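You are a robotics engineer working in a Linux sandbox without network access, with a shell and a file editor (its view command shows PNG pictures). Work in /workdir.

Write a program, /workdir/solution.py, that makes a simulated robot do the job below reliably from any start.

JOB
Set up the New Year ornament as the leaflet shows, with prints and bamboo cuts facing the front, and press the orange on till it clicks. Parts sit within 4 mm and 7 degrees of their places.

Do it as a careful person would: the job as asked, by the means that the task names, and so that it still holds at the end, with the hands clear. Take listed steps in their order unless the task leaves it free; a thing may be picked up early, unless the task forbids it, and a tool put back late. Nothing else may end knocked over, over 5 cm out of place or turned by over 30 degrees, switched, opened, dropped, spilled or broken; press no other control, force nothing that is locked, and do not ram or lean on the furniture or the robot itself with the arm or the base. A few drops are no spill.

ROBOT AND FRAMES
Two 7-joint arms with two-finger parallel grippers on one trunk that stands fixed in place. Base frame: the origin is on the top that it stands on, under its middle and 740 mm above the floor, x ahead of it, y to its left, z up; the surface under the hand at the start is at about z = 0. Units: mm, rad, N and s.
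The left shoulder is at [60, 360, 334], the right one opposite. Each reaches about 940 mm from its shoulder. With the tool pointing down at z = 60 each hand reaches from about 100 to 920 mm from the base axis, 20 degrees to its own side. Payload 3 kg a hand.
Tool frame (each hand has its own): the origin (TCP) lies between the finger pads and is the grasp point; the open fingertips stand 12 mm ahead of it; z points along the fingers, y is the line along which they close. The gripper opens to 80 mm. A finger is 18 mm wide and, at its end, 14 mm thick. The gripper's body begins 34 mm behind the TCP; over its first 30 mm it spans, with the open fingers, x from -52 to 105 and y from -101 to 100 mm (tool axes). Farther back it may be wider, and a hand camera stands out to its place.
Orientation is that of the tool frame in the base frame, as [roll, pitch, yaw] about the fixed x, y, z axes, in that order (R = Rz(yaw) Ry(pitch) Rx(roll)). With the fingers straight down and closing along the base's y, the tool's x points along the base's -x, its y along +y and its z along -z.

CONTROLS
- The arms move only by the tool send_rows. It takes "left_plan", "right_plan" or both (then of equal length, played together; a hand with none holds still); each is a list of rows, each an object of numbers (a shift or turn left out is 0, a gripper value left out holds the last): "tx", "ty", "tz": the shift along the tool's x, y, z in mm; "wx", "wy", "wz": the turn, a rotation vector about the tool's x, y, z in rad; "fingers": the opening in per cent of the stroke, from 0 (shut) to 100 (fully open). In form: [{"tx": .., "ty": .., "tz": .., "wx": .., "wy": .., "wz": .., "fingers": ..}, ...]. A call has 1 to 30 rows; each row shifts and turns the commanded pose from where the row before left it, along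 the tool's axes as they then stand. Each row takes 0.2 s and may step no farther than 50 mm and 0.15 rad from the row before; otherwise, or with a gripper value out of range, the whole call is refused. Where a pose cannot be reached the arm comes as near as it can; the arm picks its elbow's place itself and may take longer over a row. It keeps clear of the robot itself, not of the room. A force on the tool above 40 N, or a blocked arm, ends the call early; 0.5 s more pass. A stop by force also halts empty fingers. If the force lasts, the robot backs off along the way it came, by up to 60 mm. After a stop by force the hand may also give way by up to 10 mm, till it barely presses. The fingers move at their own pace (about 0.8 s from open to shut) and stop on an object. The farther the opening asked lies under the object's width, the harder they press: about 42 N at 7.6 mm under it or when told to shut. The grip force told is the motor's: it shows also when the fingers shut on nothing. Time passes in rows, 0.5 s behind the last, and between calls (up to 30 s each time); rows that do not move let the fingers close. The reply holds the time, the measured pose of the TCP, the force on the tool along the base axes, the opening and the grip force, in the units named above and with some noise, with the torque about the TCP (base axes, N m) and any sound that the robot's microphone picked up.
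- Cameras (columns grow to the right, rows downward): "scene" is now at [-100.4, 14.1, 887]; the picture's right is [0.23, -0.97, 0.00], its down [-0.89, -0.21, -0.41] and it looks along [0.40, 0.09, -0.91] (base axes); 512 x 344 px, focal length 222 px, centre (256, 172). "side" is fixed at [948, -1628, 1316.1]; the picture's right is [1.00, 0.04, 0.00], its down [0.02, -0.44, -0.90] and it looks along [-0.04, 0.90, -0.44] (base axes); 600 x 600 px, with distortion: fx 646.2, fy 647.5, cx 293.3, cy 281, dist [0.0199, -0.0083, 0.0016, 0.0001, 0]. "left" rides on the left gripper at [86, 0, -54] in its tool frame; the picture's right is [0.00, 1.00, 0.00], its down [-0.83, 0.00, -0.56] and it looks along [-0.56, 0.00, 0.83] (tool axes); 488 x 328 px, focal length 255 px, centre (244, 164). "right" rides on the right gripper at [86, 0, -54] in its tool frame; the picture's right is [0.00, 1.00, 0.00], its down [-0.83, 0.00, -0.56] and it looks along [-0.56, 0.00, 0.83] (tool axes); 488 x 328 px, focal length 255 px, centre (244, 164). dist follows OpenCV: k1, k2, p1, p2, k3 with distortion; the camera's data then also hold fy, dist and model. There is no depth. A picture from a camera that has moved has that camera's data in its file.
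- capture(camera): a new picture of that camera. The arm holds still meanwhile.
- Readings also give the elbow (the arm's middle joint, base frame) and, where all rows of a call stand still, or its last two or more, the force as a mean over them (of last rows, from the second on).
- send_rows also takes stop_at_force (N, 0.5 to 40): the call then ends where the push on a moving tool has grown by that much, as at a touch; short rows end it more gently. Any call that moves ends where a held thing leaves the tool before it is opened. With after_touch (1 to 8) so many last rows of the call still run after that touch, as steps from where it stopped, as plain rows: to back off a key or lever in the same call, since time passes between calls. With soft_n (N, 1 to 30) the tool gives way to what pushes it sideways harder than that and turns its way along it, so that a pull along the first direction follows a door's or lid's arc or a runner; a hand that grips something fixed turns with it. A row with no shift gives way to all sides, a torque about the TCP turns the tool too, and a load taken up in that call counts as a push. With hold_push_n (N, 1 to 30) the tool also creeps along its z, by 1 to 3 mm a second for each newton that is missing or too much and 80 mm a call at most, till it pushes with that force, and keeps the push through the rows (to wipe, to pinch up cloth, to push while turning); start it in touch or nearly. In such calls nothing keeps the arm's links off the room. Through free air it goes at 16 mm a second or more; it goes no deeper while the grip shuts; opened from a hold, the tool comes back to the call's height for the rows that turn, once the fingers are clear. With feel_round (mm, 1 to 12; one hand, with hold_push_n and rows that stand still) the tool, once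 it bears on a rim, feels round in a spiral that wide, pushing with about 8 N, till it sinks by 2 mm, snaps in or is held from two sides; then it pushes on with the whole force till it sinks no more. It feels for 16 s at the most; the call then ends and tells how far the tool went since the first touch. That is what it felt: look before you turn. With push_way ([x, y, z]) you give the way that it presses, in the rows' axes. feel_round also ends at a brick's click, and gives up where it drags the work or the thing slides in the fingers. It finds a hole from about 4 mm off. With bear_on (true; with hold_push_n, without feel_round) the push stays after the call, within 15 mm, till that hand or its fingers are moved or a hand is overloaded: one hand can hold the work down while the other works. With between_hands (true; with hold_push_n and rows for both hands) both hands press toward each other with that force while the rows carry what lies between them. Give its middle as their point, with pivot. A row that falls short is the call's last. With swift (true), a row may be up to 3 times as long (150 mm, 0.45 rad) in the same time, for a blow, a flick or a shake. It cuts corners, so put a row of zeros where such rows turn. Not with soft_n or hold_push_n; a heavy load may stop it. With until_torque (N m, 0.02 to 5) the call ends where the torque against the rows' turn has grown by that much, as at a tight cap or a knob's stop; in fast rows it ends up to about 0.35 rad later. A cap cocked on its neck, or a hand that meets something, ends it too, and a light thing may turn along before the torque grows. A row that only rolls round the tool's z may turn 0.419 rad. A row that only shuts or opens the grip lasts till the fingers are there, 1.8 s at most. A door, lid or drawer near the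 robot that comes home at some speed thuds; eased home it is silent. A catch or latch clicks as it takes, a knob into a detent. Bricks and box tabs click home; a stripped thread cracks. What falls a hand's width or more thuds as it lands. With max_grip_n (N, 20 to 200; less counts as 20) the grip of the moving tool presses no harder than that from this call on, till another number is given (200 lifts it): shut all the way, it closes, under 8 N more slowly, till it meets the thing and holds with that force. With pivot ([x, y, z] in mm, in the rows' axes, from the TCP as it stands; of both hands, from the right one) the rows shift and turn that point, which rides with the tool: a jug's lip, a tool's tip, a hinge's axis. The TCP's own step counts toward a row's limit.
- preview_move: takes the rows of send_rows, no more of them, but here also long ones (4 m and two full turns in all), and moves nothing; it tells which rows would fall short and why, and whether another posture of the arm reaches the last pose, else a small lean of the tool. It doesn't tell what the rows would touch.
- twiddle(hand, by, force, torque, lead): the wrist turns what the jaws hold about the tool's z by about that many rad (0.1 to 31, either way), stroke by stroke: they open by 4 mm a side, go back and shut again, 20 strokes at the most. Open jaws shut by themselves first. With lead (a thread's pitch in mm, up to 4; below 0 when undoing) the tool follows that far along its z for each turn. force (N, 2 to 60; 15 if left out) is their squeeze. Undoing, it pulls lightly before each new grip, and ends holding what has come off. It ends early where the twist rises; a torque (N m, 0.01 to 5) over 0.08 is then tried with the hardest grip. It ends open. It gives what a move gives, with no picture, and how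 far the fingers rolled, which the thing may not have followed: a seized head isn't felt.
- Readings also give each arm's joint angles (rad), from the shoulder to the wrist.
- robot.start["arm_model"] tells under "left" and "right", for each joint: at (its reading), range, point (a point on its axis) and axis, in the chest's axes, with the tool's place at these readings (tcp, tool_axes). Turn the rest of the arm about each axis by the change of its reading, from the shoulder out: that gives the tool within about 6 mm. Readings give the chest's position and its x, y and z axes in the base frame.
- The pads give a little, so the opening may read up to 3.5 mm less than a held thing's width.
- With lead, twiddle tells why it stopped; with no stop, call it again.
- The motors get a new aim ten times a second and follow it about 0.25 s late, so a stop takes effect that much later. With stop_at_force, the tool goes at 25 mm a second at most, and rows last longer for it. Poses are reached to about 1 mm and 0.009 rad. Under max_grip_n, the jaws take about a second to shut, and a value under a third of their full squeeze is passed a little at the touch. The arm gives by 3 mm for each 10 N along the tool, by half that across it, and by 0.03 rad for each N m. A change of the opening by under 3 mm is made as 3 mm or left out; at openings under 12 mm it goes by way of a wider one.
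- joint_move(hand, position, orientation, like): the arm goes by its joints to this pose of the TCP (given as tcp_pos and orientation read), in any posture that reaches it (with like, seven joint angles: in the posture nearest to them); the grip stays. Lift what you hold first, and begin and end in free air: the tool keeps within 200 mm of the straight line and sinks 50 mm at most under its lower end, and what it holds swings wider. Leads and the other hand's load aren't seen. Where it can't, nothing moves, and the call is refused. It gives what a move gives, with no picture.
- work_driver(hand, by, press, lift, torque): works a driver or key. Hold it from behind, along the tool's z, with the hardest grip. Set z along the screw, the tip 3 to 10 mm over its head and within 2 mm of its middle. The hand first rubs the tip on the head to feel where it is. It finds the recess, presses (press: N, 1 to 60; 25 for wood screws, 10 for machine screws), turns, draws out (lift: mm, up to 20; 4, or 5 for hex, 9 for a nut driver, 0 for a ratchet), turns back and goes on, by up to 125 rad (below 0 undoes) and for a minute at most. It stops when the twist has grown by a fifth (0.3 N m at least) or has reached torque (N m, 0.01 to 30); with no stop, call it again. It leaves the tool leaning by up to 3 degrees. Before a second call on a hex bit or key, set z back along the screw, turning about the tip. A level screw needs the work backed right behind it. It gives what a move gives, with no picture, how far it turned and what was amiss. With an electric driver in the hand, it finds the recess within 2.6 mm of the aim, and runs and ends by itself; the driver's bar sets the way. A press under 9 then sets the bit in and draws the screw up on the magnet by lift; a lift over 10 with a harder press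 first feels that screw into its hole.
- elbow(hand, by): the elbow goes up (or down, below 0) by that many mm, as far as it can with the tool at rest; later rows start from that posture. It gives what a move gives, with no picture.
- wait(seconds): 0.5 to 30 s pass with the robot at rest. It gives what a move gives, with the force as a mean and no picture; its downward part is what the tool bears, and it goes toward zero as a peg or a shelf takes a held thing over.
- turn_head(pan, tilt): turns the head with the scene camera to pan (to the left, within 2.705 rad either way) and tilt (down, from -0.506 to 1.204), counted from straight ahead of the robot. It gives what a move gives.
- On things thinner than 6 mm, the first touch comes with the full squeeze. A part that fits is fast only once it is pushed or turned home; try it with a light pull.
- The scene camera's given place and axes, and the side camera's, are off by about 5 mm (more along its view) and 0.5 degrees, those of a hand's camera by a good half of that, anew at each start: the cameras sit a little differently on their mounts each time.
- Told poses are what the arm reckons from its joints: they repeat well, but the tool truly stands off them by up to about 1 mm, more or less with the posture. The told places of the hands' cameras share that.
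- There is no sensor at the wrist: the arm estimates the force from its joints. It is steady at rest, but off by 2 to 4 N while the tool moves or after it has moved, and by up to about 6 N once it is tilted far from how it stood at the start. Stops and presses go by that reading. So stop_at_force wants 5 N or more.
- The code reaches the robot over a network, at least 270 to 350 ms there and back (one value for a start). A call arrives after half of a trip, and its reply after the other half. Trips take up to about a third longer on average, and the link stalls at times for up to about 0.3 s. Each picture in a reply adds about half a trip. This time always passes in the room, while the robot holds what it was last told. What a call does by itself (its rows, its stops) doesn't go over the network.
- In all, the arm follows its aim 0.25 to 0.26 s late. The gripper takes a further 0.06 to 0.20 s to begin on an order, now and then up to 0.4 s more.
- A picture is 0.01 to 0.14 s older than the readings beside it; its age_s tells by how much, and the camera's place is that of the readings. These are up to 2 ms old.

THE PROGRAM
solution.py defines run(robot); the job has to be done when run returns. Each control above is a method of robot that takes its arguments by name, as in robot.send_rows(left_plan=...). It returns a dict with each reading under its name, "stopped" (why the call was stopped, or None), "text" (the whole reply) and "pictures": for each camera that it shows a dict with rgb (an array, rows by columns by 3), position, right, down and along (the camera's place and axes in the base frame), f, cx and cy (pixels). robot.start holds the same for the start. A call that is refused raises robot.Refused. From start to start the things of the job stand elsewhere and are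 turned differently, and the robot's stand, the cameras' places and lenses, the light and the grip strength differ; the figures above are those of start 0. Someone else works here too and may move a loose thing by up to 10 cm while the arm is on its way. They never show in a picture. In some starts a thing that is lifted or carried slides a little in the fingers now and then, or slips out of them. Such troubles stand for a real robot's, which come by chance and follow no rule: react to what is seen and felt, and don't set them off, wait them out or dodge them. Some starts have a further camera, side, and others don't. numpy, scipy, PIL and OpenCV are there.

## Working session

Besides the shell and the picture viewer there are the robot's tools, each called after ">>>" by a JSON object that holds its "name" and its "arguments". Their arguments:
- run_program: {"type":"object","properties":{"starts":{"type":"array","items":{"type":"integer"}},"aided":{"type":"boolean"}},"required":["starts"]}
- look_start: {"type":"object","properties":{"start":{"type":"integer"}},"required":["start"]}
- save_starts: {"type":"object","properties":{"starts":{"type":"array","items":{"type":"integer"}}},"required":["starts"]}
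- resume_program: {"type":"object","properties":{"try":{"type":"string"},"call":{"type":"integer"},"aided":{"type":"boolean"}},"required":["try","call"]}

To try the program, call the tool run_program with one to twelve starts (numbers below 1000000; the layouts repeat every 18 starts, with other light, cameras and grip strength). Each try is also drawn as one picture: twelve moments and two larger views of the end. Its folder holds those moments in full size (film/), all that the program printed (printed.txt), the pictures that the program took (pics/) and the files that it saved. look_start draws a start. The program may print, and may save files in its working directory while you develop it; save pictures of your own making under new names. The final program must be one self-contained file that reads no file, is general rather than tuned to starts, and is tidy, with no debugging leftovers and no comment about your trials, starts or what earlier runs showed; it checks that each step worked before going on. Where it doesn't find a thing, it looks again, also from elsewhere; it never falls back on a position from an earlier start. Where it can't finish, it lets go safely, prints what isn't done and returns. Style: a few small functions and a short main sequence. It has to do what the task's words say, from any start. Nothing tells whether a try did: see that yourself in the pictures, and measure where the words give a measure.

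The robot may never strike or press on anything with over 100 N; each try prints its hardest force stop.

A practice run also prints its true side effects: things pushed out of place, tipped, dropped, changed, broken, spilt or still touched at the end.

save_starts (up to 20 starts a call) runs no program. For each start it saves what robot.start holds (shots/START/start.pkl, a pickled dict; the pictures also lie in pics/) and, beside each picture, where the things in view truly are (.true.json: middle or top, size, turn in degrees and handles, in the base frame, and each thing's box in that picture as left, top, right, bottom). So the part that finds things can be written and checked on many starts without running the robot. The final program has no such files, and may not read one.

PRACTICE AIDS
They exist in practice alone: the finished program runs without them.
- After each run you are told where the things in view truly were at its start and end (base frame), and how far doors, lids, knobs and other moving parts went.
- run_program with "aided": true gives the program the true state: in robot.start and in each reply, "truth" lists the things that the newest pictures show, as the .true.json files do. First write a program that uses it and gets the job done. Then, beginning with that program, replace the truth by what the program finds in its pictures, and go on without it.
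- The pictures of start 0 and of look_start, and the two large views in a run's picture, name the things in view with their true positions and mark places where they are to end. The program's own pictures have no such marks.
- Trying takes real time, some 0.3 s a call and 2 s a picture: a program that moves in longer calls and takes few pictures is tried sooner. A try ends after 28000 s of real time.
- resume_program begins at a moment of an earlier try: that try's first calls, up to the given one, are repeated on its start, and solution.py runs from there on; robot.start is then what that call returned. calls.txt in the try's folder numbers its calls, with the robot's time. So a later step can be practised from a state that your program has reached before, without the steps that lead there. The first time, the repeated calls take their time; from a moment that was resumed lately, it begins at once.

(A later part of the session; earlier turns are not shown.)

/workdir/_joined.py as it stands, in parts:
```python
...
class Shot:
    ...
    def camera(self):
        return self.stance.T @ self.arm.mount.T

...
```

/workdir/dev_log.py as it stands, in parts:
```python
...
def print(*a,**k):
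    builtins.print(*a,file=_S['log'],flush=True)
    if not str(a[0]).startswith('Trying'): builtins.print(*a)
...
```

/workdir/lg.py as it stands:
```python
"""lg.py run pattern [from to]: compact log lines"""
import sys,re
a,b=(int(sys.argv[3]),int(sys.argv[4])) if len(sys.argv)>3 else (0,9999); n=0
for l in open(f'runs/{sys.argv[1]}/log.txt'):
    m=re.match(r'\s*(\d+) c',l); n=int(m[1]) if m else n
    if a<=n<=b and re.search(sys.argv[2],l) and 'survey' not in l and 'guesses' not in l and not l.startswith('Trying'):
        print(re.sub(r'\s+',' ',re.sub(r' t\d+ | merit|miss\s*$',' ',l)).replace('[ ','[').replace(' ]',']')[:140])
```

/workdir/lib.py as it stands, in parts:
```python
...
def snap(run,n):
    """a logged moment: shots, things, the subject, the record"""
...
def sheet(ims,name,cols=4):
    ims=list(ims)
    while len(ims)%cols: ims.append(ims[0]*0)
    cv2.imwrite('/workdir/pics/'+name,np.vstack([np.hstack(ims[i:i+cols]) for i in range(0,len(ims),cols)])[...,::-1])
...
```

```bash
cd /workdir && python lg.py 036_start156 "." 80 97 | grep -v REFUSED| cut -c1-150; echo; python lg.py 036_start151 "." 103 112 | cut -c1-150; echo;  python lg.py 036_start157 "." 2 24 | cut -c1-150
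```

```text
 80 c494 tub found again 
 81 c500 tub take 0.00 r0.00/0 
 TROUBLE the tub is not where it was c500 
 find tub 1.19 [0. 0. 1. 548.3 -236.8 0.] 
 examine tub 1.32 [0. 0. 1. 548.3 -237.1 1.1] 
 82 c533 tub found again 
 83 c543 tub take 1.38 l0.91/456 
 84 c546 tub take -0.68 l0.10/535 
 TROUBLE the tub is not where it was c546 
 find tub 1.31 [0. -0. 1. 235. -204.7 0.] 
 examine tub 1.29 [0. -0. 1. 234.9 -204.5 1.4] 
 85 c564 tub found again 
 86 c572 tub take 1.36 r0.89/473 
 87 c575 tub take 1.35 r0.87/598 
 88 c578 tub take 1.08 r0.84/532 
 89 c579 tub gripped right 33.1 of 34.0 pitch -30 cost 13 
 90 c592 tub watch 1.25 r0.95/498 miss [1. 126.4 0.4 0.] slip [0. -0. 0. 0. 0. 0.] 
 91 c600 tub watch 1.19 r0.92/531 l0.85/65 miss [1. 27.6 0.4 0.] slip [-0.1 -0. 0. 0. -0.1 0.] 
 92 c604 tub watch 1.13 r0.86/550 l0.85/66 miss [0.6 12.2 0.4 0.] slip [-0.1 -0. 0. 0. -0.2 0.] 
 93 c606 tub inserted False [0.5 -1. -1.3] 
 94 c609 tub watch 1.10 r0.87/481 l0.69/48 miss [0.3 0.6 0.5 0.] slip [-0.1 -0. 0. 0. -0.3 0.] 
 95 c615 tub verify 1.44 r0.97/344 l0.98/125 miss [0.5 0.5 0.1 0.] 
 96 c626 tub take 1.27 l0.80/416 
 97 c629 tub take 1.35 l0.88/552 

103 c627 tub set down at [402.9 355. 5.7] tilt 20 
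 stopped: send_rows stopped in row 20 (l nd): the on the tool changed by as much as was asked; the 
 find tub 1.20 [-0. -0. 1. 404.7 353.7 1.3] 
 examine tub 1.21 [0. -0. 1. 403.7 354.1 0.8] 
104 c648 tub found again 
105 c663 tub take 1.44 r0.97/452 
106 c666 tub take 1.35 r0.91/619 
107 c669 tub take 1.21 r0.88/728 
108 c670 tub gripped right 33.3 of 34.0 pitch -20 cost 7 
 TROUBLE the tub is not where it was c671 
 find tub 1.36 [0. 0. 1. 404.8 353.1 0.] 
 examine tub 1.36 [0. 0. 1. 404.4 352.8 0.6] 
109 c689 tub found again 
110 c694 tub take 1.20 r0.74/253 
111 c697 tub take 1.14 r0.76/425 
112 c700 tub take 1.17 r0.76/489 

 2 c90 foot take 0.97 r0.77/382 
 3 c93 foot take -0.61 r0.05/394 
 TROUBLE the foot is not where it was c93 
 find foot 0.97 [0. -0.7 0.8 401.7 29.7 23.4] 
 examine foot -1.91 [0. -0.4 0.9 416.8 43.5 -47.5] 
 find foot 0.93 [0. -0.7 0.8 398.4 26.2 20.4] 
 examine foot -2.00 [-0.1 -0.1 1. 421.7 13.7 -52.4] 
 find foot 0.98 [0. -0. 1. 562.9 436.1 -0.] 
 examine foot 0.90 [0. -0. 1. 562.3 436.1 0.3] 
 4 c149 foot found again 
 5 c153 foot take 0.91 l0.72/362 
 6 c156 foot take 1.15 l0.68/455 
 7 c159 foot take 0.94 l0.48/203 
 8 c160 foot gripped left 53.9 of 54.0 pitch -30 cost 7 
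 TROUBLE the foot is not where it was c164 
 find foot 1.42 [-0.1 -1. -0. 321. 233.7 47.1] 
 examine foot 1.41 [-0.1 -1. 0. 321.1 233.7 46.8] 
 9 c181 foot found again 
 10 c186 foot take 1.39 r0.92/434 
 11 c189 foot take 1.16 r0.82/469 
 12 c192 foot take 0.46 r0.68/437 
 13 c193 foot gripped right 53.9 of 54.0 pitch 70 cost 27 
 draw out 0, pinch 0.0 -> 0.0 
 14 c201 foot set down at [601.9 -356.6 4.8] tilt 10 
 stopped: send_rows stopped in row 20 (r and): th on the tool changed by as much as was asked; the 
 find foot 1.04 [0. 0. 1. 598.8 -363.1 -0.] 
 examine foot 0.81 [-0. 0. 1. 598.5 -363.6 0.] 
 find foot 0.56 [0.4 0.9 0.1 357.6 218.5 55.] 
 examine foot -1.66 [0.4 -0.2 0.9 349.7 274.9 -22.7] 
 find foot 0.53 [0.2 0.5 0.8 326.7 556.7 26.9] 
 examine foot -1.13 [-0.1 -0.2 1. 357.9 579.6 -38.1] 
 15 c279 foot found again 
 16 c287 foot take 0.72 r0.69/329 
 17 c290 foot take 0.73 r0.76/384 
 18 c293 foot take 0.66 r0.52/318 
 19 c294 foot gripped right 53.9 of 54.0 pitch 10 cost 4 
 TROUBLE the foot is not where it was c297 
 find foot 0.96 [0. -0. 1. 613.3 -235. -0.] 
 examine foot 0.99 [0. -0. 1. 613.1 -234.9 0.] 
 20 c311 foot found again 
 21 c318 foot take 0.90 r0.79/373 
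 22 c321 foot take 0.83 r0.73/390 
 23 c324 foot take 0.77 r0.66/321 
 24 c325 foot gripped right 53.9 of 54.0 pitch -10 cost 4 
```

```bash
cd /workdir && export OMP_NUM_THREADS=1 OPENBLAS_NUM_THREADS=1; python lg.py 036_start156 "." 76 81 | grep -v REFUSED| cut -c1-150; cat > t137.py <<'E'
from lib import *
ims=[]
for n in (77,79,81):
    try: shots,things,thing,D=snap('036_start156',n)
    except FileNotFoundError: continue
    s=shots[0]; print(n,s.rec['tool'][:3,3],s.rec['tool'][:3,2],s.camera()[:3,3],thing.T[:3,3])
    ims.append(np.clip(s.image,0,255).astype(np.uint8))
sheet(ims,'a.png',3)
E
python t137.py; cat src/g_find.py
```

```text
 76 c455 orange verify 1.23 l0.82/77 r0.84/37 miss [0.3 0.1 0.4 0.] 
 77 c465 tub take 0.00 r0.00/0 
 TROUBLE the tub is not where it was c465 
 find tub 1.36 [-0. 0. 1. 548. -236.7 0.] 
 examine tub 1.38 [-0. 0. 1. 548.2 -236.8 0.] 
 78 c477 tub found again 
 79 c481 tub take 0.00 r0.00/0 
 TROUBLE the tub is not where it was c481 
 find tub 1.31 [0. 0. 1. 548.1 -237.4 0.5] 
 examine tub 1.33 [0. 0. 1. 548.1 -237.1 0.5] 
 80 c494 tub found again 
 81 c500 tub take 0.00 r0.00/0 
 TROUBLE the tub is not where it was c500 
 find tub 1.19 [0. 0. 1. 548.3 -236.8 0.] 
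 examine tub 1.32 [0. 0. 1. 548.3 -237.1 1.1] 
77 [ 548.7 -237.6  248.7] [-0.4   0.29 -0.87] [ 630.27 -299.94  255.85] [ 548.96 -237.57    0.  ]
79 [ 548.  -236.9  229.1] [-0.38  0.33 -0.87] [ 624.48 -305.41  236.03] [ 548.21 -236.81    0.  ]
81 [ 547.9 -236.6  228.6] [-0.38  0.32 -0.87] [ 624.85 -304.59  235.54] [ 548.1  -237.07    0.54]
# ---------------------------------------------------------------- finding the things

ON_TABLE = leeway(10, 15, lift=0.05, tilt=0.02)
CLEAR = 0.88  # the merit from which a thing counts as seen
EVERYWHERE = np.array([[20, -700], [800, 740]])
FIRST = operator.itemgetter(0)


def likeness(shots, kind, poses, dots=1500):
    return sum(np.array(shot.likeness(kind, poses, dots)) for shot in shots)


def merit(shots, thing, things, lenience=0):
    """How well the pictures bear a thing out, by its edges and, less, by its colours."""
    (score,), (area,) = likeness(shots, thing.kind, thing.world()[None])
    share, count = support(shots, [thing], things, lenience)
    return share * count / (count + 15) + min(score / (area + 50), 2) / 4 * (1 - lenience)


def peaks(poses, scores, count, distance, angle=np.pi, axes=(0,)):
    """The best poses that differ from each other, in place or by the way that one of these axes points."""
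    best = []
    for k in np.argsort(-scores)[:5000]:
        alike = [poses[best, :3, axis] @ poses[k, :3, axis] >= np.cos(angle) for axis in axes]
        if len(best) < count and not np.all([norm(poses[best, :3, 3] - poses[k, :3, 3]) < distance, *alike], 0).any():
            best.append(k)
    return poses[best]


def climb(shots, kind, poses, moves):
    """Takes each pose to where the colours match best, by ever smaller shares of the moves about its middle."""
    moves, middle = np.diag(moves * [1, 1, 1, 1, 1, kind.period > 0])[moves > 0], flat(*kind.shape.middle)
    moves, poses, scores = np.vstack([np.zeros(6), moves, -moves]), poses.copy(), np.zeros(len(poses))
    for scale, dots in ((0.6, 500), (0.3, 1000), (0.12, 1500)):
        steps, moving = middle @ pose(*np.split(moves * scale, 2, 1)) @ inv(middle), np.arange(len(poses))
        for _ in range(8):
            near = poses[moving, None] @ steps
            found = likeness(shots, kind, near.reshape(-1, 4, 4), dots)[0].reshape(len(near), -1)
            poses[moving], scores[moving] = near[np.arange(len(near)), found.argmax(1)], found.max(1)
            moving = moving[found.argmax(1) > 0]
            if not len(moving):
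                break
    return poses, scores


def level_moves(step, degrees):
    return np.array([step, step, 0, 0, 0, degrees * DEG])


def odd_spots(shots, things, area, step, levels, rests):
    """Each of the rests on each spot where the pictures show something unknown, on the table or a known thing."""
    spots = grid(*(np.arange(low, high, step) for low, high in area.T), np.add(levels, 8))
    spots = spots[(np.nansum([shot.strangeness(spots) - 0.8 for shot in shots], 0) > 0) & on_table(shots[0].table, spots)]
    blocks = MAST + [b for thing in things for b in thing.blocks()]
    borne = clearance(balls(0, spots - 10 * Z)[:, None], blocks) < 0
    spots = spots[borne & (clearance(balls(5, spots)[:, None], blocks, -np.inf) >= 0)]
    return (flat(*(spots - 8 * Z).T)[:, None] @ rests).reshape(-1, 4, 4)


def settle(shots, thing, things):
    """Turns a standing thing to where it fits the pictures best. Gives its merit."""
    kind, tried = thing.kind, []
    poses, scores = climb(shots, kind, flat(*thing.world()[:3, 3], kind.yaws), level_moves(4, 8))
    starts = peaks(poses, scores, 4, np.inf, min(kind.period / 6, 25) * DEG)
    for T, reaches in [(T, (4, 2.5, 1.5)) for T in starts] + [(starts[0], (12, 8, 6, 4, 2.5, 1.5))]:
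        thing.attach(thing.parent, T)
        fit(shots, [thing], things, {thing: ON_TABLE}, reaches)
        tried.append((merit(shots, thing, things), thing.T))
    best, thing.T = max(tried, key=FIRST)
    return best


def in_view(shots, kind, poses, dots):
    """Those of the poses that the pictures show enough of, and their scores; poor ones are rated by the pixel."""
    score, area = likeness(shots, kind, poses, dots)
    shown = area > kind.shape.area / 100
    return poses[shown], np.maximum(score[shown], score[shown] / area[shown])


def standing(shots, kind, things, area):
    """Matches, each with its merit, for a thing that stands on the table between two corners."""
    step, wide = np.clip(kind.shape.radius / 5, 5, 20), np.ptp(kind.shape.corners[:, :2], axis=0).max() > 50
    poses = odd_spots(shots, things, area, step, [0], flat(yaw=kind.yaws[:None if wide else 1]))
    poses = peaks(*in_view(shots, kind, poses, 60 + int(kind.shape.radius)), 10, 4 * step, 40 * DEG)
    if len(poses):
        poses = climb(shots, kind, poses, level_moves(step, 15))[0]
        for T in peaks(*in_view(shots, kind, poses, 1500), 3, kind.shape.radius):
            match = Thing(kind, T)
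            yield settle(shots, match, things + [match]), match


def unlikelihood(match, things):
    """What speaks against a pose: that it reaches into known things, or that it touches nothing."""
    dots = carried(match.T, balls(0, match.shape.dots[:400]))
    room = clearance(dots[:, None], [b for thing in things for b in thing.blocks()])
    return 2 * np.mean(room < -3) + max(room.min() - 5, 0) / 20


def fallen(shots, kind, things, area):
    """The same for a thing that lies in any way, perhaps on another. The foot is alike from both ends."""
    turns = grid(range(0, 360, 20), range(0, 91 if kind is FOOT else 181, 45), range(0, kind.period or 1, 45))
    heading, tilt, roll = turns[(turns[:, 1] % 180 > 0) | (turns[:, 2] == 0)].T * DEG
    rests, step = kind.resting(spin(Z, heading) @ spin(X, tilt) @ spin(Z, roll)), np.clip(kind.shape.radius / 5, 6, 20)
    poses, axes = odd_spots(shots, things, area, step, range(0, 120, 5), rests), (0, 2) if kind.period else (2,)
    if len(poses):
        poses = peaks(poses, likeness(shots, kind, poses, 120)[0], 80, 3 * step, 35 * DEG, axes)
        for T in peaks(*climb(shots, kind, poses, leeway(step, 20)), 20, 12, 25 * DEG, axes):
            match = Thing(kind, T)
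            fit(shots, [match], things + [match], {match: leeway(4, 10)}, (4, 3, 2, 1.5))
            yield merit(shots, match, things + [match]) - unlikelihood(match, things), match


def matches(shots, searches, things, area):
    """What the searches (way, kind) find besides the known things."""
    for shot in shots:
        shot.set_backdrop(things)
    for search, kind in searches if shots else ():
        yield from search(shots, kind, things, area)


def evidence(shots, match, things):
    """How much of the pictures a match explains, with some favour for one that stands."""
    trial = Thing(match.kind, match.T)
    fit(shots, [trial], things + [trial], {trial: leeway(1, 0.1)}, (2.5, 1.5))
    share, count = support(shots, [trial], things + [trial])
    amount = count * (1.5 * share - 0.5) + likeness(shots, trial.kind, trial.T[None])[0, 0] / 20
    return amount + 0.18 * abs(amount) * match.standing()


def two_views(cell, thing, distances):
    """Pictures of a thing's place from its front and from another side."""
    spot = thing.centre()
    shots = cell.look(spot, distances, (15, 30), lambda towards: 3 * towards @ thing.world()[:3, 1], subjects=[thing])
    way = sum(unit((shot.camera()[:3, 3] - spot) * [1, 1, 0]) for shot in shots) + 0 * X
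    return shots + cell.look(spot, distances, (25, 40), lambda towards: 3 * (towards @ way) ** 2, subjects=[thing])


def examine(cell, match, searches, things):
    """Looks at a match from close by. Gives the merit of what it turns out to be, and that."""
    shots = two_views(cell, match, (220, 280, 340, 450))
    found = list(matches(shots, searches, things, match.centre()[:2] + [[-50], [50]]))
    score, match = max(found, key=lambda pair: evidence(shots, pair[1], things), default=(0, match))
    LOG('examine %s %.2f %s' % (match.name, score, match.T[:3, 2:].T.ravel()), cell, None, None)
    return score, match


def find(cell, shots, searches, things, near=None):
    """The pose of a thing. What is not clear or may have fallen is examined, and the hands look elsewhere.

    The longer nothing better turns up, the less will do."""
    name, examined = searches[0][1].name, []
    needed = {LEAFLET.name: 0.6, BOARD.name: 0.75, HOLDER.name: 0.8}.get(name, CLEAR)
    spots = grid((220, 500), (-450, -150, 150, 450), [0])
    if near is not None:
        spots = [near, *sorted(spots, key=lambda spot: norm(spot - near))]
    for looks, spot in enumerate([*spots, *spots]):
        doubtful = []
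        for score, match in matches(shots, searches, things, EVERYWHERE):
            if score > 1 and near is None:
                return match.T
            if score > needed - 0.4 and all(norm(match.centre() - other.centre()) > 40 for _, other in examined):
                doubtful.append((score, match))
        if doubtful:
            score, match = max(doubtful, key=FIRST)
            LOG('find %s %.2f %s' % (name, score, match.T[:3, 2:].T.ravel()), cell, None, None)
            if score > needed and near is None:
                return match.T
            examined.append(examine(cell, match, searches, things))
        if examined and max(examined, key=FIRST)[0] > needed - 0.35 * min(looks / 12, 1) ** 2:
            return max(examined, key=FIRST)[1].T
        way = unit(np.r_[DICE.normal(size=2), 0])
        shots = shots[-2:] + cell.look(spot, (400, 470), (15, 30), lambda towards: 3 * towards @ way)
    raise Trouble(f'the {name} is nowhere to be seen')


def seen(cell, shots, thing):
    """The merit of a thing where it is believed to be. All the others become the pictures' backdrop."""
    for shot in shots:
        shot.set_backdrop([other for other in cell.things if other is not thing])
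    return merit(shots, thing, cell.things)


def best_fit(cell, shots, thing, base, guesses):
    """Fits a part and its base from each guess (pose, leeways). The first holds unless another is clearly better.

    They are compared with lenience, as the hand shades the part. Gives the merit of the best."""
    common = {shot.stance: leeway(0.7, 0.1) for shot in shots} | {base: leeway(0.3, 0.3, 0.01, 0.01)}
    common[base.chain()[0]] = leeway(1.5, 0.7, 0.01, 0.01)
    seen(cell, shots, thing)
    before, merits, results = {node: node.T for node in [*common, *thing.chain()]}, [], []
    for T, loose in guesses:
        for node in before:
            node.T = T if node is thing else before[node]
        fit(shots, [thing, *base.chain()], cell.things, common | loose, (6, 4, 3, 2, 1.5, 1.5))
        merits.append(sum(merit([shot], thing, cell.things, 0.45) for shot in shots))
        results.append({node: node.T for node in before})
    LOG('guesses %s' % np.round(np.array(merits) * 100), cell, None, None)
    for node, T in results[np.argmax([merits[0] + 0.12, *merits[1:]])].items():
        node.T = T
    return merit(shots, thing, cell.things)


def measure(cell, shots, thing):
    """Fits a part that has been let go; a flat one may lean in its slot. Gives its merit."""
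    guesses = [(thing.T @ pose(Y * lean / 3, X * lean * DEG), {thing: leeway(1.5, 3, tilt=1.5)})
               for lean in ((0, -3, 3) if thing.kind in SLOTS else (0,))]
    return best_fit(cell, shots, thing, thing.parent or cell.board, guesses)


def shifted(cell, shots, base):
    """Whether the pictures show that the board or the holder is no longer about where it was."""
    before = base.T
    fit(shots, [base], cell.things, {base: leeway(2, 1)})
    (share, count), base.T = support(shots, [base], cell.things), before
    return count > 100 and share < 0.25


def find_again(cell, thing, doubtful=None):
    """Looks for a thing that was moved or has fallen. What it bears comes along, the doubtful part only perhaps."""
    for _ in range(2 * bool(thing.parent)):
        shots = two_views(cell, thing, (200, 260, 340))
        if measure(cell, shots, thing) > 0.55:
            thing.lost = False
            return
        if shifted(cell, shots, thing.chain()[0]):
            find_again(cell, thing.chain()[0], thing)
    group = [thing] + [other for other in cell.things if thing in other.chain()[:-1]]
    guises = [joined([(part.kind, inv(thing.world()) @ part.world()) for part in group if part is not left_out])
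              for left_out in dict.fromkeys([None, doubtful])]
    searches = list(itertools.product([standing] if thing in (cell.board, cell.holder) else [standing, fallen], guises))
    others, near = [other for other in cell.things if other not in group], thing.centre() * [1, 1, 0]
    thing.attach(None, find(cell, two_views(cell, thing, (350, 420)), searches, others, near))
    thing.lost = False
    LOG('found again', cell, thing, [])


def front_view(cell, thing):
    back = thing.world()[:3, 1]
    return cell.look(thing.centre(), (190, 230, 270), (40, 50), lambda towards: 4 * towards @ back, subjects=[thing])


def from_front(shots, thing):
    """Those of the pictures that show a thing's front."""
    return [shot for shot in shots if unit(shot.camera()[:3, 3] - thing.centre()) @ thing.world()[:3, 1] < -0.33]


def study(cell, thing):
    """Makes out from close by which way a standing thing faces."""
    shots = []
    for _ in range(4):
        shots += front_view(cell, thing)
        if not shots or seen(cell, shots, thing) < 0.2 or settle(shots, thing, cell.things) < 0.7:
            raise Lost(thing)
        LOG('study', cell, thing, shots)
        if from_front(shots, thing):
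            return


def learn_table(cell, shots):
    """Takes each camera's colour balance and the table's outline from the first pictures."""
    top = []
    for arm in cell.arms:
        points, colours = map(np.vstack, zip(*[shot.bare_table() for shot in shots if shot.arm is arm]))
        table = np.median(colours[(points[:, 0] > 50) & (abs(points[:, 1]) < 450)], 0)
        pads = np.median([shot.pad_colour() for shot in shots if shot.arm is arm], 0)
        arm.gain = np.float32(table / TABLE if table.max() < 248 else pads / PAD)
        top.append(points[agreement(tint(colours / arm.gain), tint(table / arm.gain)) > -1, :2])
    cells, counts = np.unique(np.vstack(top) // 30, axis=0, return_counts=True)
    cell.table = ConvexHull(cells[counts > 2] * 30 + 15).equations
    for shot in shots:
        shot.balance()
        shot.table = cell.table


def overview(cell):
    """Pictures of the whole table from high up."""
    shots, cell.floor = [], ABOVE_ALL
    for arm in cell.arms:
        arm.gain = np.ones(3, np.float32)
        cell.grip(arm, 80)
        cell.reach(arm, flat(z=max(0, 380 - arm.aim[2, 3])) @ arm.aim)
    for arm in cell.arms:
        cell.park(arm)
    for arm in cell.arms:
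        side = np.sign(arm.points[0, 1])
        for x, y in ((180, 100), (330, 500), (540, 300), (440, -60)):
            shots += cell.look([x, side * y, 0], (470, 520), (0, 15, 30), lambda towards: -8 * towards[:, 2], [arm])
        cell.park(arm)
    if len({shot.arm for shot in shots}) < 2:
        raise Trouble('a hand gets no view of the table')
    learn_table(cell, shots)
    return shots


def calibrate(cell, board, shots):
    """Finds how the cameras sit on the hands, from their own pads and from views of the board all round.

    These views are added to the shots."""
    pads, close = Thing(PADS, flat(z=5000)), [copy.copy(shot) for shot in shots]  # apart from all else
    for shot in close:
        shot.stance = pads
    for arm in cell.arms:
        ways = np.zeros((1, 3))
        for tilt in (0, 40, 40, 50):
            for shot in cell.look(board.T[:3, 3], (250, 290), [tilt], lambda w: 3 * np.maximum(w @ ways.T, 0).sum(1), [arm]):
                shots.append(shot)
                ways = np.vstack([ways, unit((shot.camera() - board.T)[:3, 3] * [1, 1, 0]) * (tilt > 0)])
        cell.park(arm)
    loose = {board: leeway(4, 2, 0.05, 0.02), **{arm.mount: leeway(4, 0.5) for arm in cell.arms}}
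    fit(shots, [board], cell.things, loose, (5, 4, 3, 2))
    loose |= {shot.stance: leeway(0.5, 0.07) for shot in shots}
    fit(shots + close, [board, pads], cell.things + [pads], loose, (7, 5, 3, 2, 1.5, 1.5))


def survey(cell):
    """Finds every thing on the table."""
    things = cell.things = []
    shots = overview(cell)
    board = cell.board = Thing(BOARD, find(cell, shots, [(standing, BOARD)], things))
    things.append(board)
    loose = {board: leeway(8, 3, 0.05, 0.02), **{arm.mount: leeway(4, 0.5) for arm in cell.arms}}
    fit(shots, [board], things, loose, (6, 4, 3, 2, 1.5))
    filled = joined([(HOLDER, flat()), *SLOTS.items()])
    holder = cell.holder = Thing(HOLDER, find(cell, shots, [(standing, filled)], things))
    things += [holder] + [Thing(kind, T, holder) for kind, T in SLOTS.items()]
    cell.leaflet = Thing(LEAFLET, find(cell, shots, [(standing, LEAFLET)], things))
    things.append(cell.leaflet)
    cell.floor = FREE_AIR
    calibrate(cell, board, shots)
    fit(shots, things[1:5], things, {holder: ON_TABLE})
    for kind in (TRAY, FOOT, LARGE, SMALL, FRUIT, BAMBOO, BAMBOO, BARREL, TUB, TUB):
        things.append(Thing(kind, find(cell, shots, [(standing, kind)], things)))
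    LOG('survey', cell, None, [])
```

View /workdir/pics/a.png

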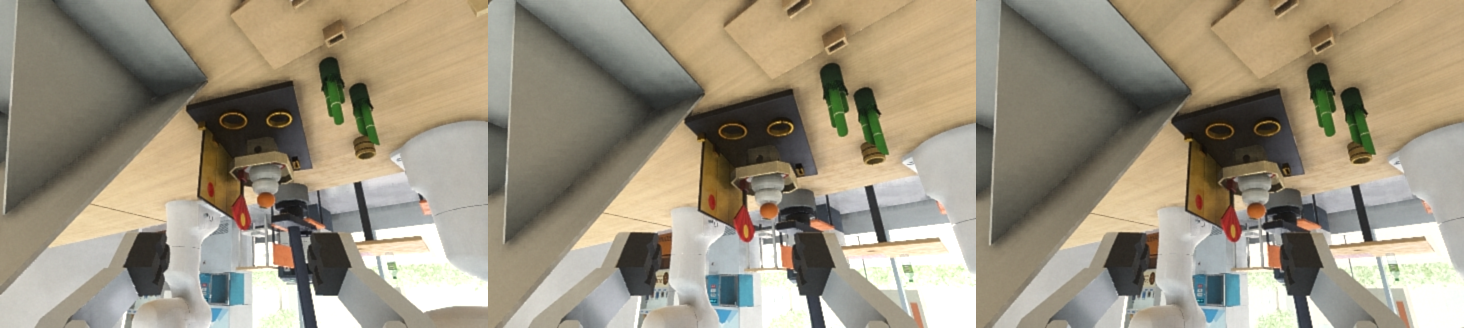

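```bash
cd /workdir && grep -n "REFUSED\|TROUBLE\|gripped\|verify" runs/036_start158/log.txt | sed -n '14,90p' | cut -c1-175
```

```text
126: 71 c401 t1268 orange verify merit 1.33 r0.93/86 l0.91/47 miss [0.3 0.2 0.5 0. ]  
130: 75 c416 t1310 tub gripped right 33.3 of 34.0 pitch -30 cost 12  miss   
131:    REFUSED right from [0.12, -0.36, 0.24, 2.68, -1.61, 0.65, -2.57] to [-0.01, -0.6, 0.72, 2.74, -2.4, -0.09, -2.88] other [-1.49, -0.4, -0.0, 1.9, -0.0, 1.5, -0.8] room 
142: 81 c450 t1392 tub verify merit 1.37 r0.93/203 l0.00/0 miss [0.5 0.5 0.  0. ]  
143:    REFUSED left from [0.53, 1.3, 1.26, 0.96, 0.03, 1.26, -2.12] to [0.73, 1.29, 1.12, 0.99, -0.56, 1.5, -1.89] other [-1.49, -0.4, -0.0, 1.9, -0.0, 1.5, -0.8] room -2.010
144:    REFUSED left from [0.63, 1.28, 1.17, 0.98, -0.24, 1.38, -2.02] to [0.73, 1.29, 1.12, 0.99, -0.56, 1.5, -1.89] other [-1.49, -0.4, -0.0, 1.9, -0.0, 1.5, -0.8] room -2.0
145:    REFUSED left from [0.67, 1.29, 1.16, 1.0, -0.41, 1.43, -1.96] to [0.73, 1.29, 1.12, 0.99, -0.56, 1.5, -1.89] other [-1.49, -0.4, -0.0, 1.9, -0.0, 1.5, -0.8] room -2.01
146:    REFUSED left from [0.67, 1.45, 1.4, 0.98, -0.82, 1.58, -1.82] to [0.74, 1.31, 1.13, 0.97, -0.58, 1.51, -1.9] other [-1.49, -0.4, -0.0, 1.9, -0.0, 1.5, -0.8] room -5.41
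147:    REFUSED left from [0.67, 1.45, 1.4, 0.98, -0.82, 1.58, -1.82] to [0.71, 1.38, 1.26, 0.97, -0.7, 1.54, -1.86] other [-1.49, -0.4, -0.0, 1.9, -0.0, 1.5, -0.8] room 0.466
148:    REFUSED left from [0.67, 1.45, 1.4, 0.98, -0.82, 1.58, -1.82] to [0.69, 1.41, 1.33, 0.97, -0.76, 1.56, -1.84] other [-1.49, -0.4, -0.0, 1.9, -0.0, 1.5, -0.8] room 6.18
149:        TROUBLE joint_move was refused: it found no way there; nothing moved c467
151:    REFUSED left from [0.62, 1.29, 1.08, 0.95, -0.61, 1.38, -1.8] to [0.76, 1.35, 1.13, 0.93, -0.62, 1.52, -1.9] other [-1.49, -0.4, -0.01, 1.9, -0.0, 1.5, -0.8] room -11.
152:    REFUSED left from [0.7, 1.31, 1.08, 0.95, -0.6, 1.44, -1.85] to [0.76, 1.35, 1.13, 0.93, -0.62, 1.52, -1.9] other [-1.49, -0.4, -0.01, 1.9, -0.0, 1.5, -0.79] room -11.
153:    REFUSED left from [0.73, 1.32, 1.08, 0.95, -0.58, 1.47, -1.88] to [0.76, 1.35, 1.13, 0.93, -0.62, 1.52, -1.9] other [-1.49, -0.4, -0.01, 1.9, -0.0, 1.5, -0.79] room -1
154:        TROUBLE joint_move was refused: it found no way there; nothing moved c475
156:    REFUSED left from [-2.4, -1.22, -1.97, 0.93, -0.75, 1.61, -1.58] to [-2.38, -1.35, -2.02, 0.93, -0.62, 1.52, -1.9] other [-1.48, -0.4, -0.01, 1.9, -0.0, 1.5, -0.79] ro
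157:    REFUSED left from [-2.4, -1.22, -1.97, 0.93, -0.75, 1.61, -1.58] to [-2.39, -1.28, -1.99, 0.93, -0.68, 1.56, -1.74] other [-1.48, -0.4, -0.01, 1.9, -0.0, 1.5, -0.79] r
158:    REFUSED left from [-2.4, -1.22, -1.97, 0.93, -0.75, 1.61, -1.58] to [-2.39, -1.25, -1.98, 0.93, -0.72, 1.59, -1.66] other [-1.48, -0.4, -0.01, 1.9, -0.0, 1.5, -0.79] r
159:        TROUBLE joint_move was refused: it found no way there; nothing moved c488
161:    REFUSED left from [-2.42, -1.43, -1.65, 0.89, -1.05, 1.72, -1.59] to [-2.42, -1.42, -1.71, 0.9, -0.99, 1.69, -1.64] other [-1.48, -0.4, -0.01, 1.9, -0.0, 1.5, -0.79] r
162:    REFUSED left from [-2.42, -1.43, -1.65, 0.89, -1.05, 1.72, -1.59] to [-2.42, -1.42, -1.68, 0.9, -1.02, 1.7, -1.61] other [-1.48, -0.4, -0.01, 1.9, -0.0, 1.5, -0.79] ro
163:    REFUSED left from [-2.42, -1.43, -1.65, 0.89, -1.05, 1.72, -1.59] to [-2.42, -1.43, -1.67, 0.9, -1.04, 1.71, -1.6] other [-1.48, -0.4, -0.01, 1.9, -0.0, 1.5, -0.79] ro
164:    REFUSED left from [-2.42, -1.44, -1.65, 0.89, -1.05, 1.72, -1.6] to [-2.42, -1.42, -1.68, 0.9, -1.02, 1.7, -1.61] other [-1.48, -0.4, -0.01, 1.9, -0.0, 1.5, -0.79] roo
165:    REFUSED left from [-2.41, -1.56, -1.42, 0.88, -1.29, 1.81, -1.57] to [-2.42, -1.42, -1.71, 0.9, -0.99, 1.69, -1.64] other [-1.48, -0.4, -0.01, 1.9, -0.0, 1.5, -0.79] r
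166:    REFUSED left from [-2.41, -1.56, -1.42, 0.88, -1.29, 1.81, -1.57] to [-2.41, -1.49, -1.56, 0.89, -1.14, 1.75, -1.6] other [-1.48, -0.4, -0.01, 1.9, -0.0, 1.5, -0.79] r
167:    REFUSED left from [-2.41, -1.56, -1.42, 0.88, -1.29, 1.81, -1.57] to [-2.42, -1.42, -1.71, 0.9, -0.99, 1.69, -1.64] other [-1.48, -0.4, -0.01, 1.9, -0.0, 1.5, -0.79] r
168:    REFUSED left from [-2.41, -1.56, -1.42, 0.88, -1.29, 1.81, -1.57] to [-2.38, -1.35, -2.02, 0.93, -0.62, 1.52, -1.9] other [-1.48, -0.4, -0.01, 1.9, -0.0, 1.5, -0.79] r
169:    REFUSED left from [-2.41, -1.56, -1.42, 0.88, -1.29, 1.81, -1.57] to [-2.39, -1.46, -1.72, 0.9, -0.95, 1.67, -1.74] other [-1.48, -0.4, -0.01, 1.9, -0.0, 1.5, -0.79] r
170:    REFUSED left from [-2.41, -1.56, -1.42, 0.88, -1.29, 1.81, -1.57] to [-2.4, -1.51, -1.57, 0.89, -1.12, 1.74, -1.65] other [-1.48, -0.4, -0.01, 1.9, -0.0, 1.5, -0.79] r
171:    REFUSED left from [-2.41, -1.56, -1.42, 0.88, -1.29, 1.81, -1.57] to [-2.39, -1.46, -1.72, 0.9, -0.95, 1.67, -1.74] other [-1.48, -0.4, -0.01, 1.9, -0.0, 1.5, -0.79] r
172:    REFUSED left from [-2.41, -1.56, -1.42, 0.88, -1.29, 1.81, -1.57] to [-2.38, -1.35, -2.02, 0.93, -0.62, 1.52, -1.9] other [-1.48, -0.4, -0.01, 1.9, -0.0, 1.5, -0.79] r
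173:    REFUSED left from [-2.41, -1.56, -1.42, 0.88, -1.29, 1.81, -1.57] to [-2.39, -1.46, -1.72, 0.9, -0.95, 1.67, -1.74] other [-1.48, -0.4, -0.01, 1.9, -0.0, 1.5, -0.79] r
174:    REFUSED left from [-2.41, -1.56, -1.42, 0.88, -1.29, 1.81, -1.57] to [-2.38, -1.35, -2.02, 0.93, -0.62, 1.52, -1.9] other [-1.48, -0.4, -0.01, 1.9, -0.0, 1.5, -0.79] r
175:        TROUBLE joint_move was refused: it found no way there; nothing moved c510
177:    REFUSED left from [-2.39, -1.31, -0.68, 0.21, -0.53, 1.84, -1.55] to [-2.43, -1.53, -0.05, 0.26, 0.38, 1.33, -1.01] other [-1.48, -0.4, -0.01, 1.9, -0.0, 1.5, -0.79] r
181: 85 c530 t1538 bamboo gripped right 19.6 of 20.3 pitch 50 cost 4  miss   
187:    REFUSED left from [0.61, 1.19, 1.04, 1.19, -0.45, 1.29, -1.79] to [0.71, 1.24, 0.99, 1.11, -0.45, 1.32, -1.78] other [-1.5, -0.4, 0.0, 1.9, -0.0, 1.5, -0.8] room -6.67
188:    REFUSED left from [0.67, 1.2, 0.99, 1.16, -0.42, 1.3, -1.79] to [0.71, 1.24, 0.99, 1.11, -0.45, 1.32, -1.78] other [-1.5, -0.4, 0.0, 1.9, -0.0, 1.5, -0.8] room -6.6735
189:    REFUSED left from [0.67, 1.2, 0.99, 1.16, -0.42, 1.3, -1.79] to [0.69, 1.22, 0.99, 1.14, -0.43, 1.31, -1.79] other [-1.5, -0.4, 0.0, 1.9, -0.0, 1.5, -0.8] room 3.30377
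190:    REFUSED left from [0.63, 1.33, 1.18, 1.13, -0.64, 1.36, -1.71] to [0.71, 1.24, 0.99, 1.11, -0.45, 1.32, -1.78] other [-1.5, -0.4, 0.0, 1.9, -0.0, 1.5, -0.8] room -6.67
191:        TROUBLE joint_move was refused: it found no way there; nothing moved c567
193:    REFUSED left from [-2.59, -0.81, -2.14, 0.78, -0.3, 1.38, -1.78] to [-2.43, -1.24, -2.15, 1.11, -0.45, 1.32, -1.78] other [-1.5, -0.4, 0.0, 1.9, -0.0, 1.5, -0.8] room 
194:    REFUSED left from [-2.51, -1.01, -2.16, 0.95, -0.35, 1.35, -1.79] to [-2.43, -1.24, -2.15, 1.11, -0.45, 1.32, -1.78] other [-1.5, -0.4, 0.0, 1.9, -0.0, 1.5, -0.8] room
195:    REFUSED left from [-2.47, -1.13, -2.14, 1.03, -0.41, 1.34, -1.78] to [-2.43, -1.24, -2.15, 1.11, -0.45, 1.32, -1.78] other [-1.5, -0.4, 0.0, 1.9, -0.0, 1.5, -0.8] room
196:        TROUBLE joint_move was refused: it found no way there; nothing moved c582
198:    REFUSED left from [-2.67, -0.87, -2.13, 1.11, -1.17, 0.78, -1.49] to [-2.55, -1.29, -1.97, 1.29, -0.81, 1.22, -1.43] other [-1.5, -0.4, 0.0, 1.9, -0.0, 1.5, -0.8] room
199:    REFUSED left from [-2.6, -1.06, -2.09, 1.2, -0.95, 0.98, -1.48] to [-2.55, -1.29, -1.97, 1.29, -0.81, 1.22, -1.43] other [-1.5, -0.4, 0.0, 1.9, -0.0, 1.5, -0.8] room -
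200:    REFUSED left from [-2.57, -1.17, -2.03, 1.25, -0.87, 1.09, -1.46] to [-2.55, -1.29, -1.97, 1.29, -0.81, 1.22, -1.43] other [-1.5, -0.4, 0.0, 1.9, -0.0, 1.5, -0.8] room
201:        TROUBLE joint_move was refused: it found no way there; nothing moved c590
203:    REFUSED left from [0.27, 0.97, 0.84, 1.28, -0.84, 1.23, -1.42] to [0.59, 1.29, 1.17, 1.29, -0.81, 1.22, -1.43] other [-1.49, -0.4, -0.0, 1.9, -0.0, 1.5, -0.79] room -8
204:    REFUSED left from [0.45, 1.12, 0.98, 1.28, -0.8, 1.22, -1.44] to [0.59, 1.29, 1.17, 1.29, -0.81, 1.22, -1.43] other [-1.49, -0.4, -0.0, 1.9, -0.0, 1.5, -0.79] room -8.
205:    REFUSED left from [0.56, 1.17, 1.02, 1.27, -0.74, 1.21, -1.46] to [0.59, 1.29, 1.17, 1.29, -0.81, 1.22, -1.43] other [-1.49, -0.4, -0.0, 1.9, -0.0, 1.5, -0.79] room -8
209: 91 c615 t1740 tub gripped left 32.6 of 34.0 pitch -20 cost 12  miss   
220: 97 c646 t1826 tub verify merit 1.41 l0.92/355 r0.98/170 miss [0.9 0.5 0.  0. ]  
226:103 c670 t1877 bamboo gripped left 19.2 of 20.3 pitch 50 cost 11  miss   
237:109 c703 t1973 bamboo verify merit 1.31 l0.96/312 r0.92/153 miss [ 0.7 -0.1  0.4  0.1]  
242:114 c728 t2017 bamboo gripped left 19.2 of 19.6 pitch 40 cost 7  miss   
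253:120 c759 t2101 bamboo verify merit 1.28 l0.95/196 r0.73/59 miss [0.6 0.6 0.  1.5]  
259:126 c783 t2160 barrel gripped right 31.1 of 32.0 pitch 40 cost 8  miss   
268:133 c827 t2259 barrel gripped left 30.7 of 32.0 pitch 20 cost 6  miss   
280:139 c857 t2318 barrel verify merit 1.19 r0.87/183 miss [0.4 0.6 0.  0.5]  
284:143 c876 t2348 plaque gripped right 25.9 of 26.0 pitch 40 cost 15  miss   
295:149 c908 t2429 plaque verify merit 1.22 r0.81/140 l0.87/53 miss [1.1 0.1 1.  0.9]  
```

```bash
cd /workdir && export OMP_NUM_THREADS=1 OPENBLAS_NUM_THREADS=1; cat dev_log.py | sed -n 1,80p | grep -n "REFUSED" -B6 -A3; head -c 600 runs/036_start158/calls.txt; grep -c "TROUBLE joint_move" runs/0[23]*/log.txt | grep -v ":0"
```

```text
36-def _logged(self,control,**k):
37-    h=len(self.heard)
38-    try: r=_call(self,control,**k)
39-    except NoWay as e:
40-        if control=='joint_move':
41-            arm=self.arms[k['hand']=='right']
42:            _p('    REFUSED',arm.side,'from',np.round(arm.q,2).tolist(),'to',np.round(k['like'],2).tolist(),'other',np.round(self.other(arm).q,2).tolist(),'room',self.room(arm,np.array(k['like'])),'load',arm.load and arm.load.name,str(e)[-60:])
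43-        raise
44-    finally: _S['calls']=_S.get('calls',0)+1
45-    if r: _p('    stopped:',control,r[:20],r[26:34],r[41:90])
1 0.9 s send_rows
2 2.4 s send_rows
3 3.5 s send_rows
4 5.0 s send_rows
5 7.6 s joint_move
6 9.5 s joint_move
7 12.2 s joint_move
8 14.1 s joint_move
9 16.2 s joint_move
10 19.1 s joint_move
11 22.0 s joint_move
12 23.4 s wait
13 23.8 s capture
14 26.3 s joint_move
15 27.8 s wait
16 28.2 s capture
17 31.4 s joint_move
18 32.7 s wait
19 33.0 s capture
20 35.2 s joint_move
21 36.5 s wait
22 36.9 s capture
23 39.8 s joint_move
24 42.1 s joint_move
25 44.9 s joint_move
26 47.1 s joint_move
27 49.4 s joint_move
28 50.8 s wait
29 51.2 s capture
30 54.3 s joint_move
31 55.7 s wait
32 56.1 s capture
3runs/021_start15/log.txt:2
runs/021_start16/log.txt:1
runs/021_start17/log.txt:1
runs/021_start4/log.txt:1
runs/023_start0/log.txt:1
runs/023_start12/log.txt:2
runs/023_start5/log.txt:1
runs/025_start58/log.txt:1
runs/025_start61/log.txt:2
runs/025_start66/log.txt:1
runs/025_start72/log.txt:1
runs/026_start73/log.txt:1
runs/026_start84/log.txt:1
runs/026_start85/log.txt:2
runs/026_start89/log.txt:1
runs/026_start90/log.txt:1
runs/027_start102/log.txt:1
runs/027_start107/log.txt:1
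runs/027_start93/log.txt:1
runs/027_start96/log.txt:1
runs/028_start111/log.txt:1
runs/033_start126/log.txt:1
runs/033_start129/log.txt:1
runs/033_start132/log.txt:1
runs/035_start138/log.txt:1
runs/036_start147/log.txt:1
runs/036_start150/log.txt:1
runs/036_start156/log.txt:1
runs/036_start158/log.txt:7
```

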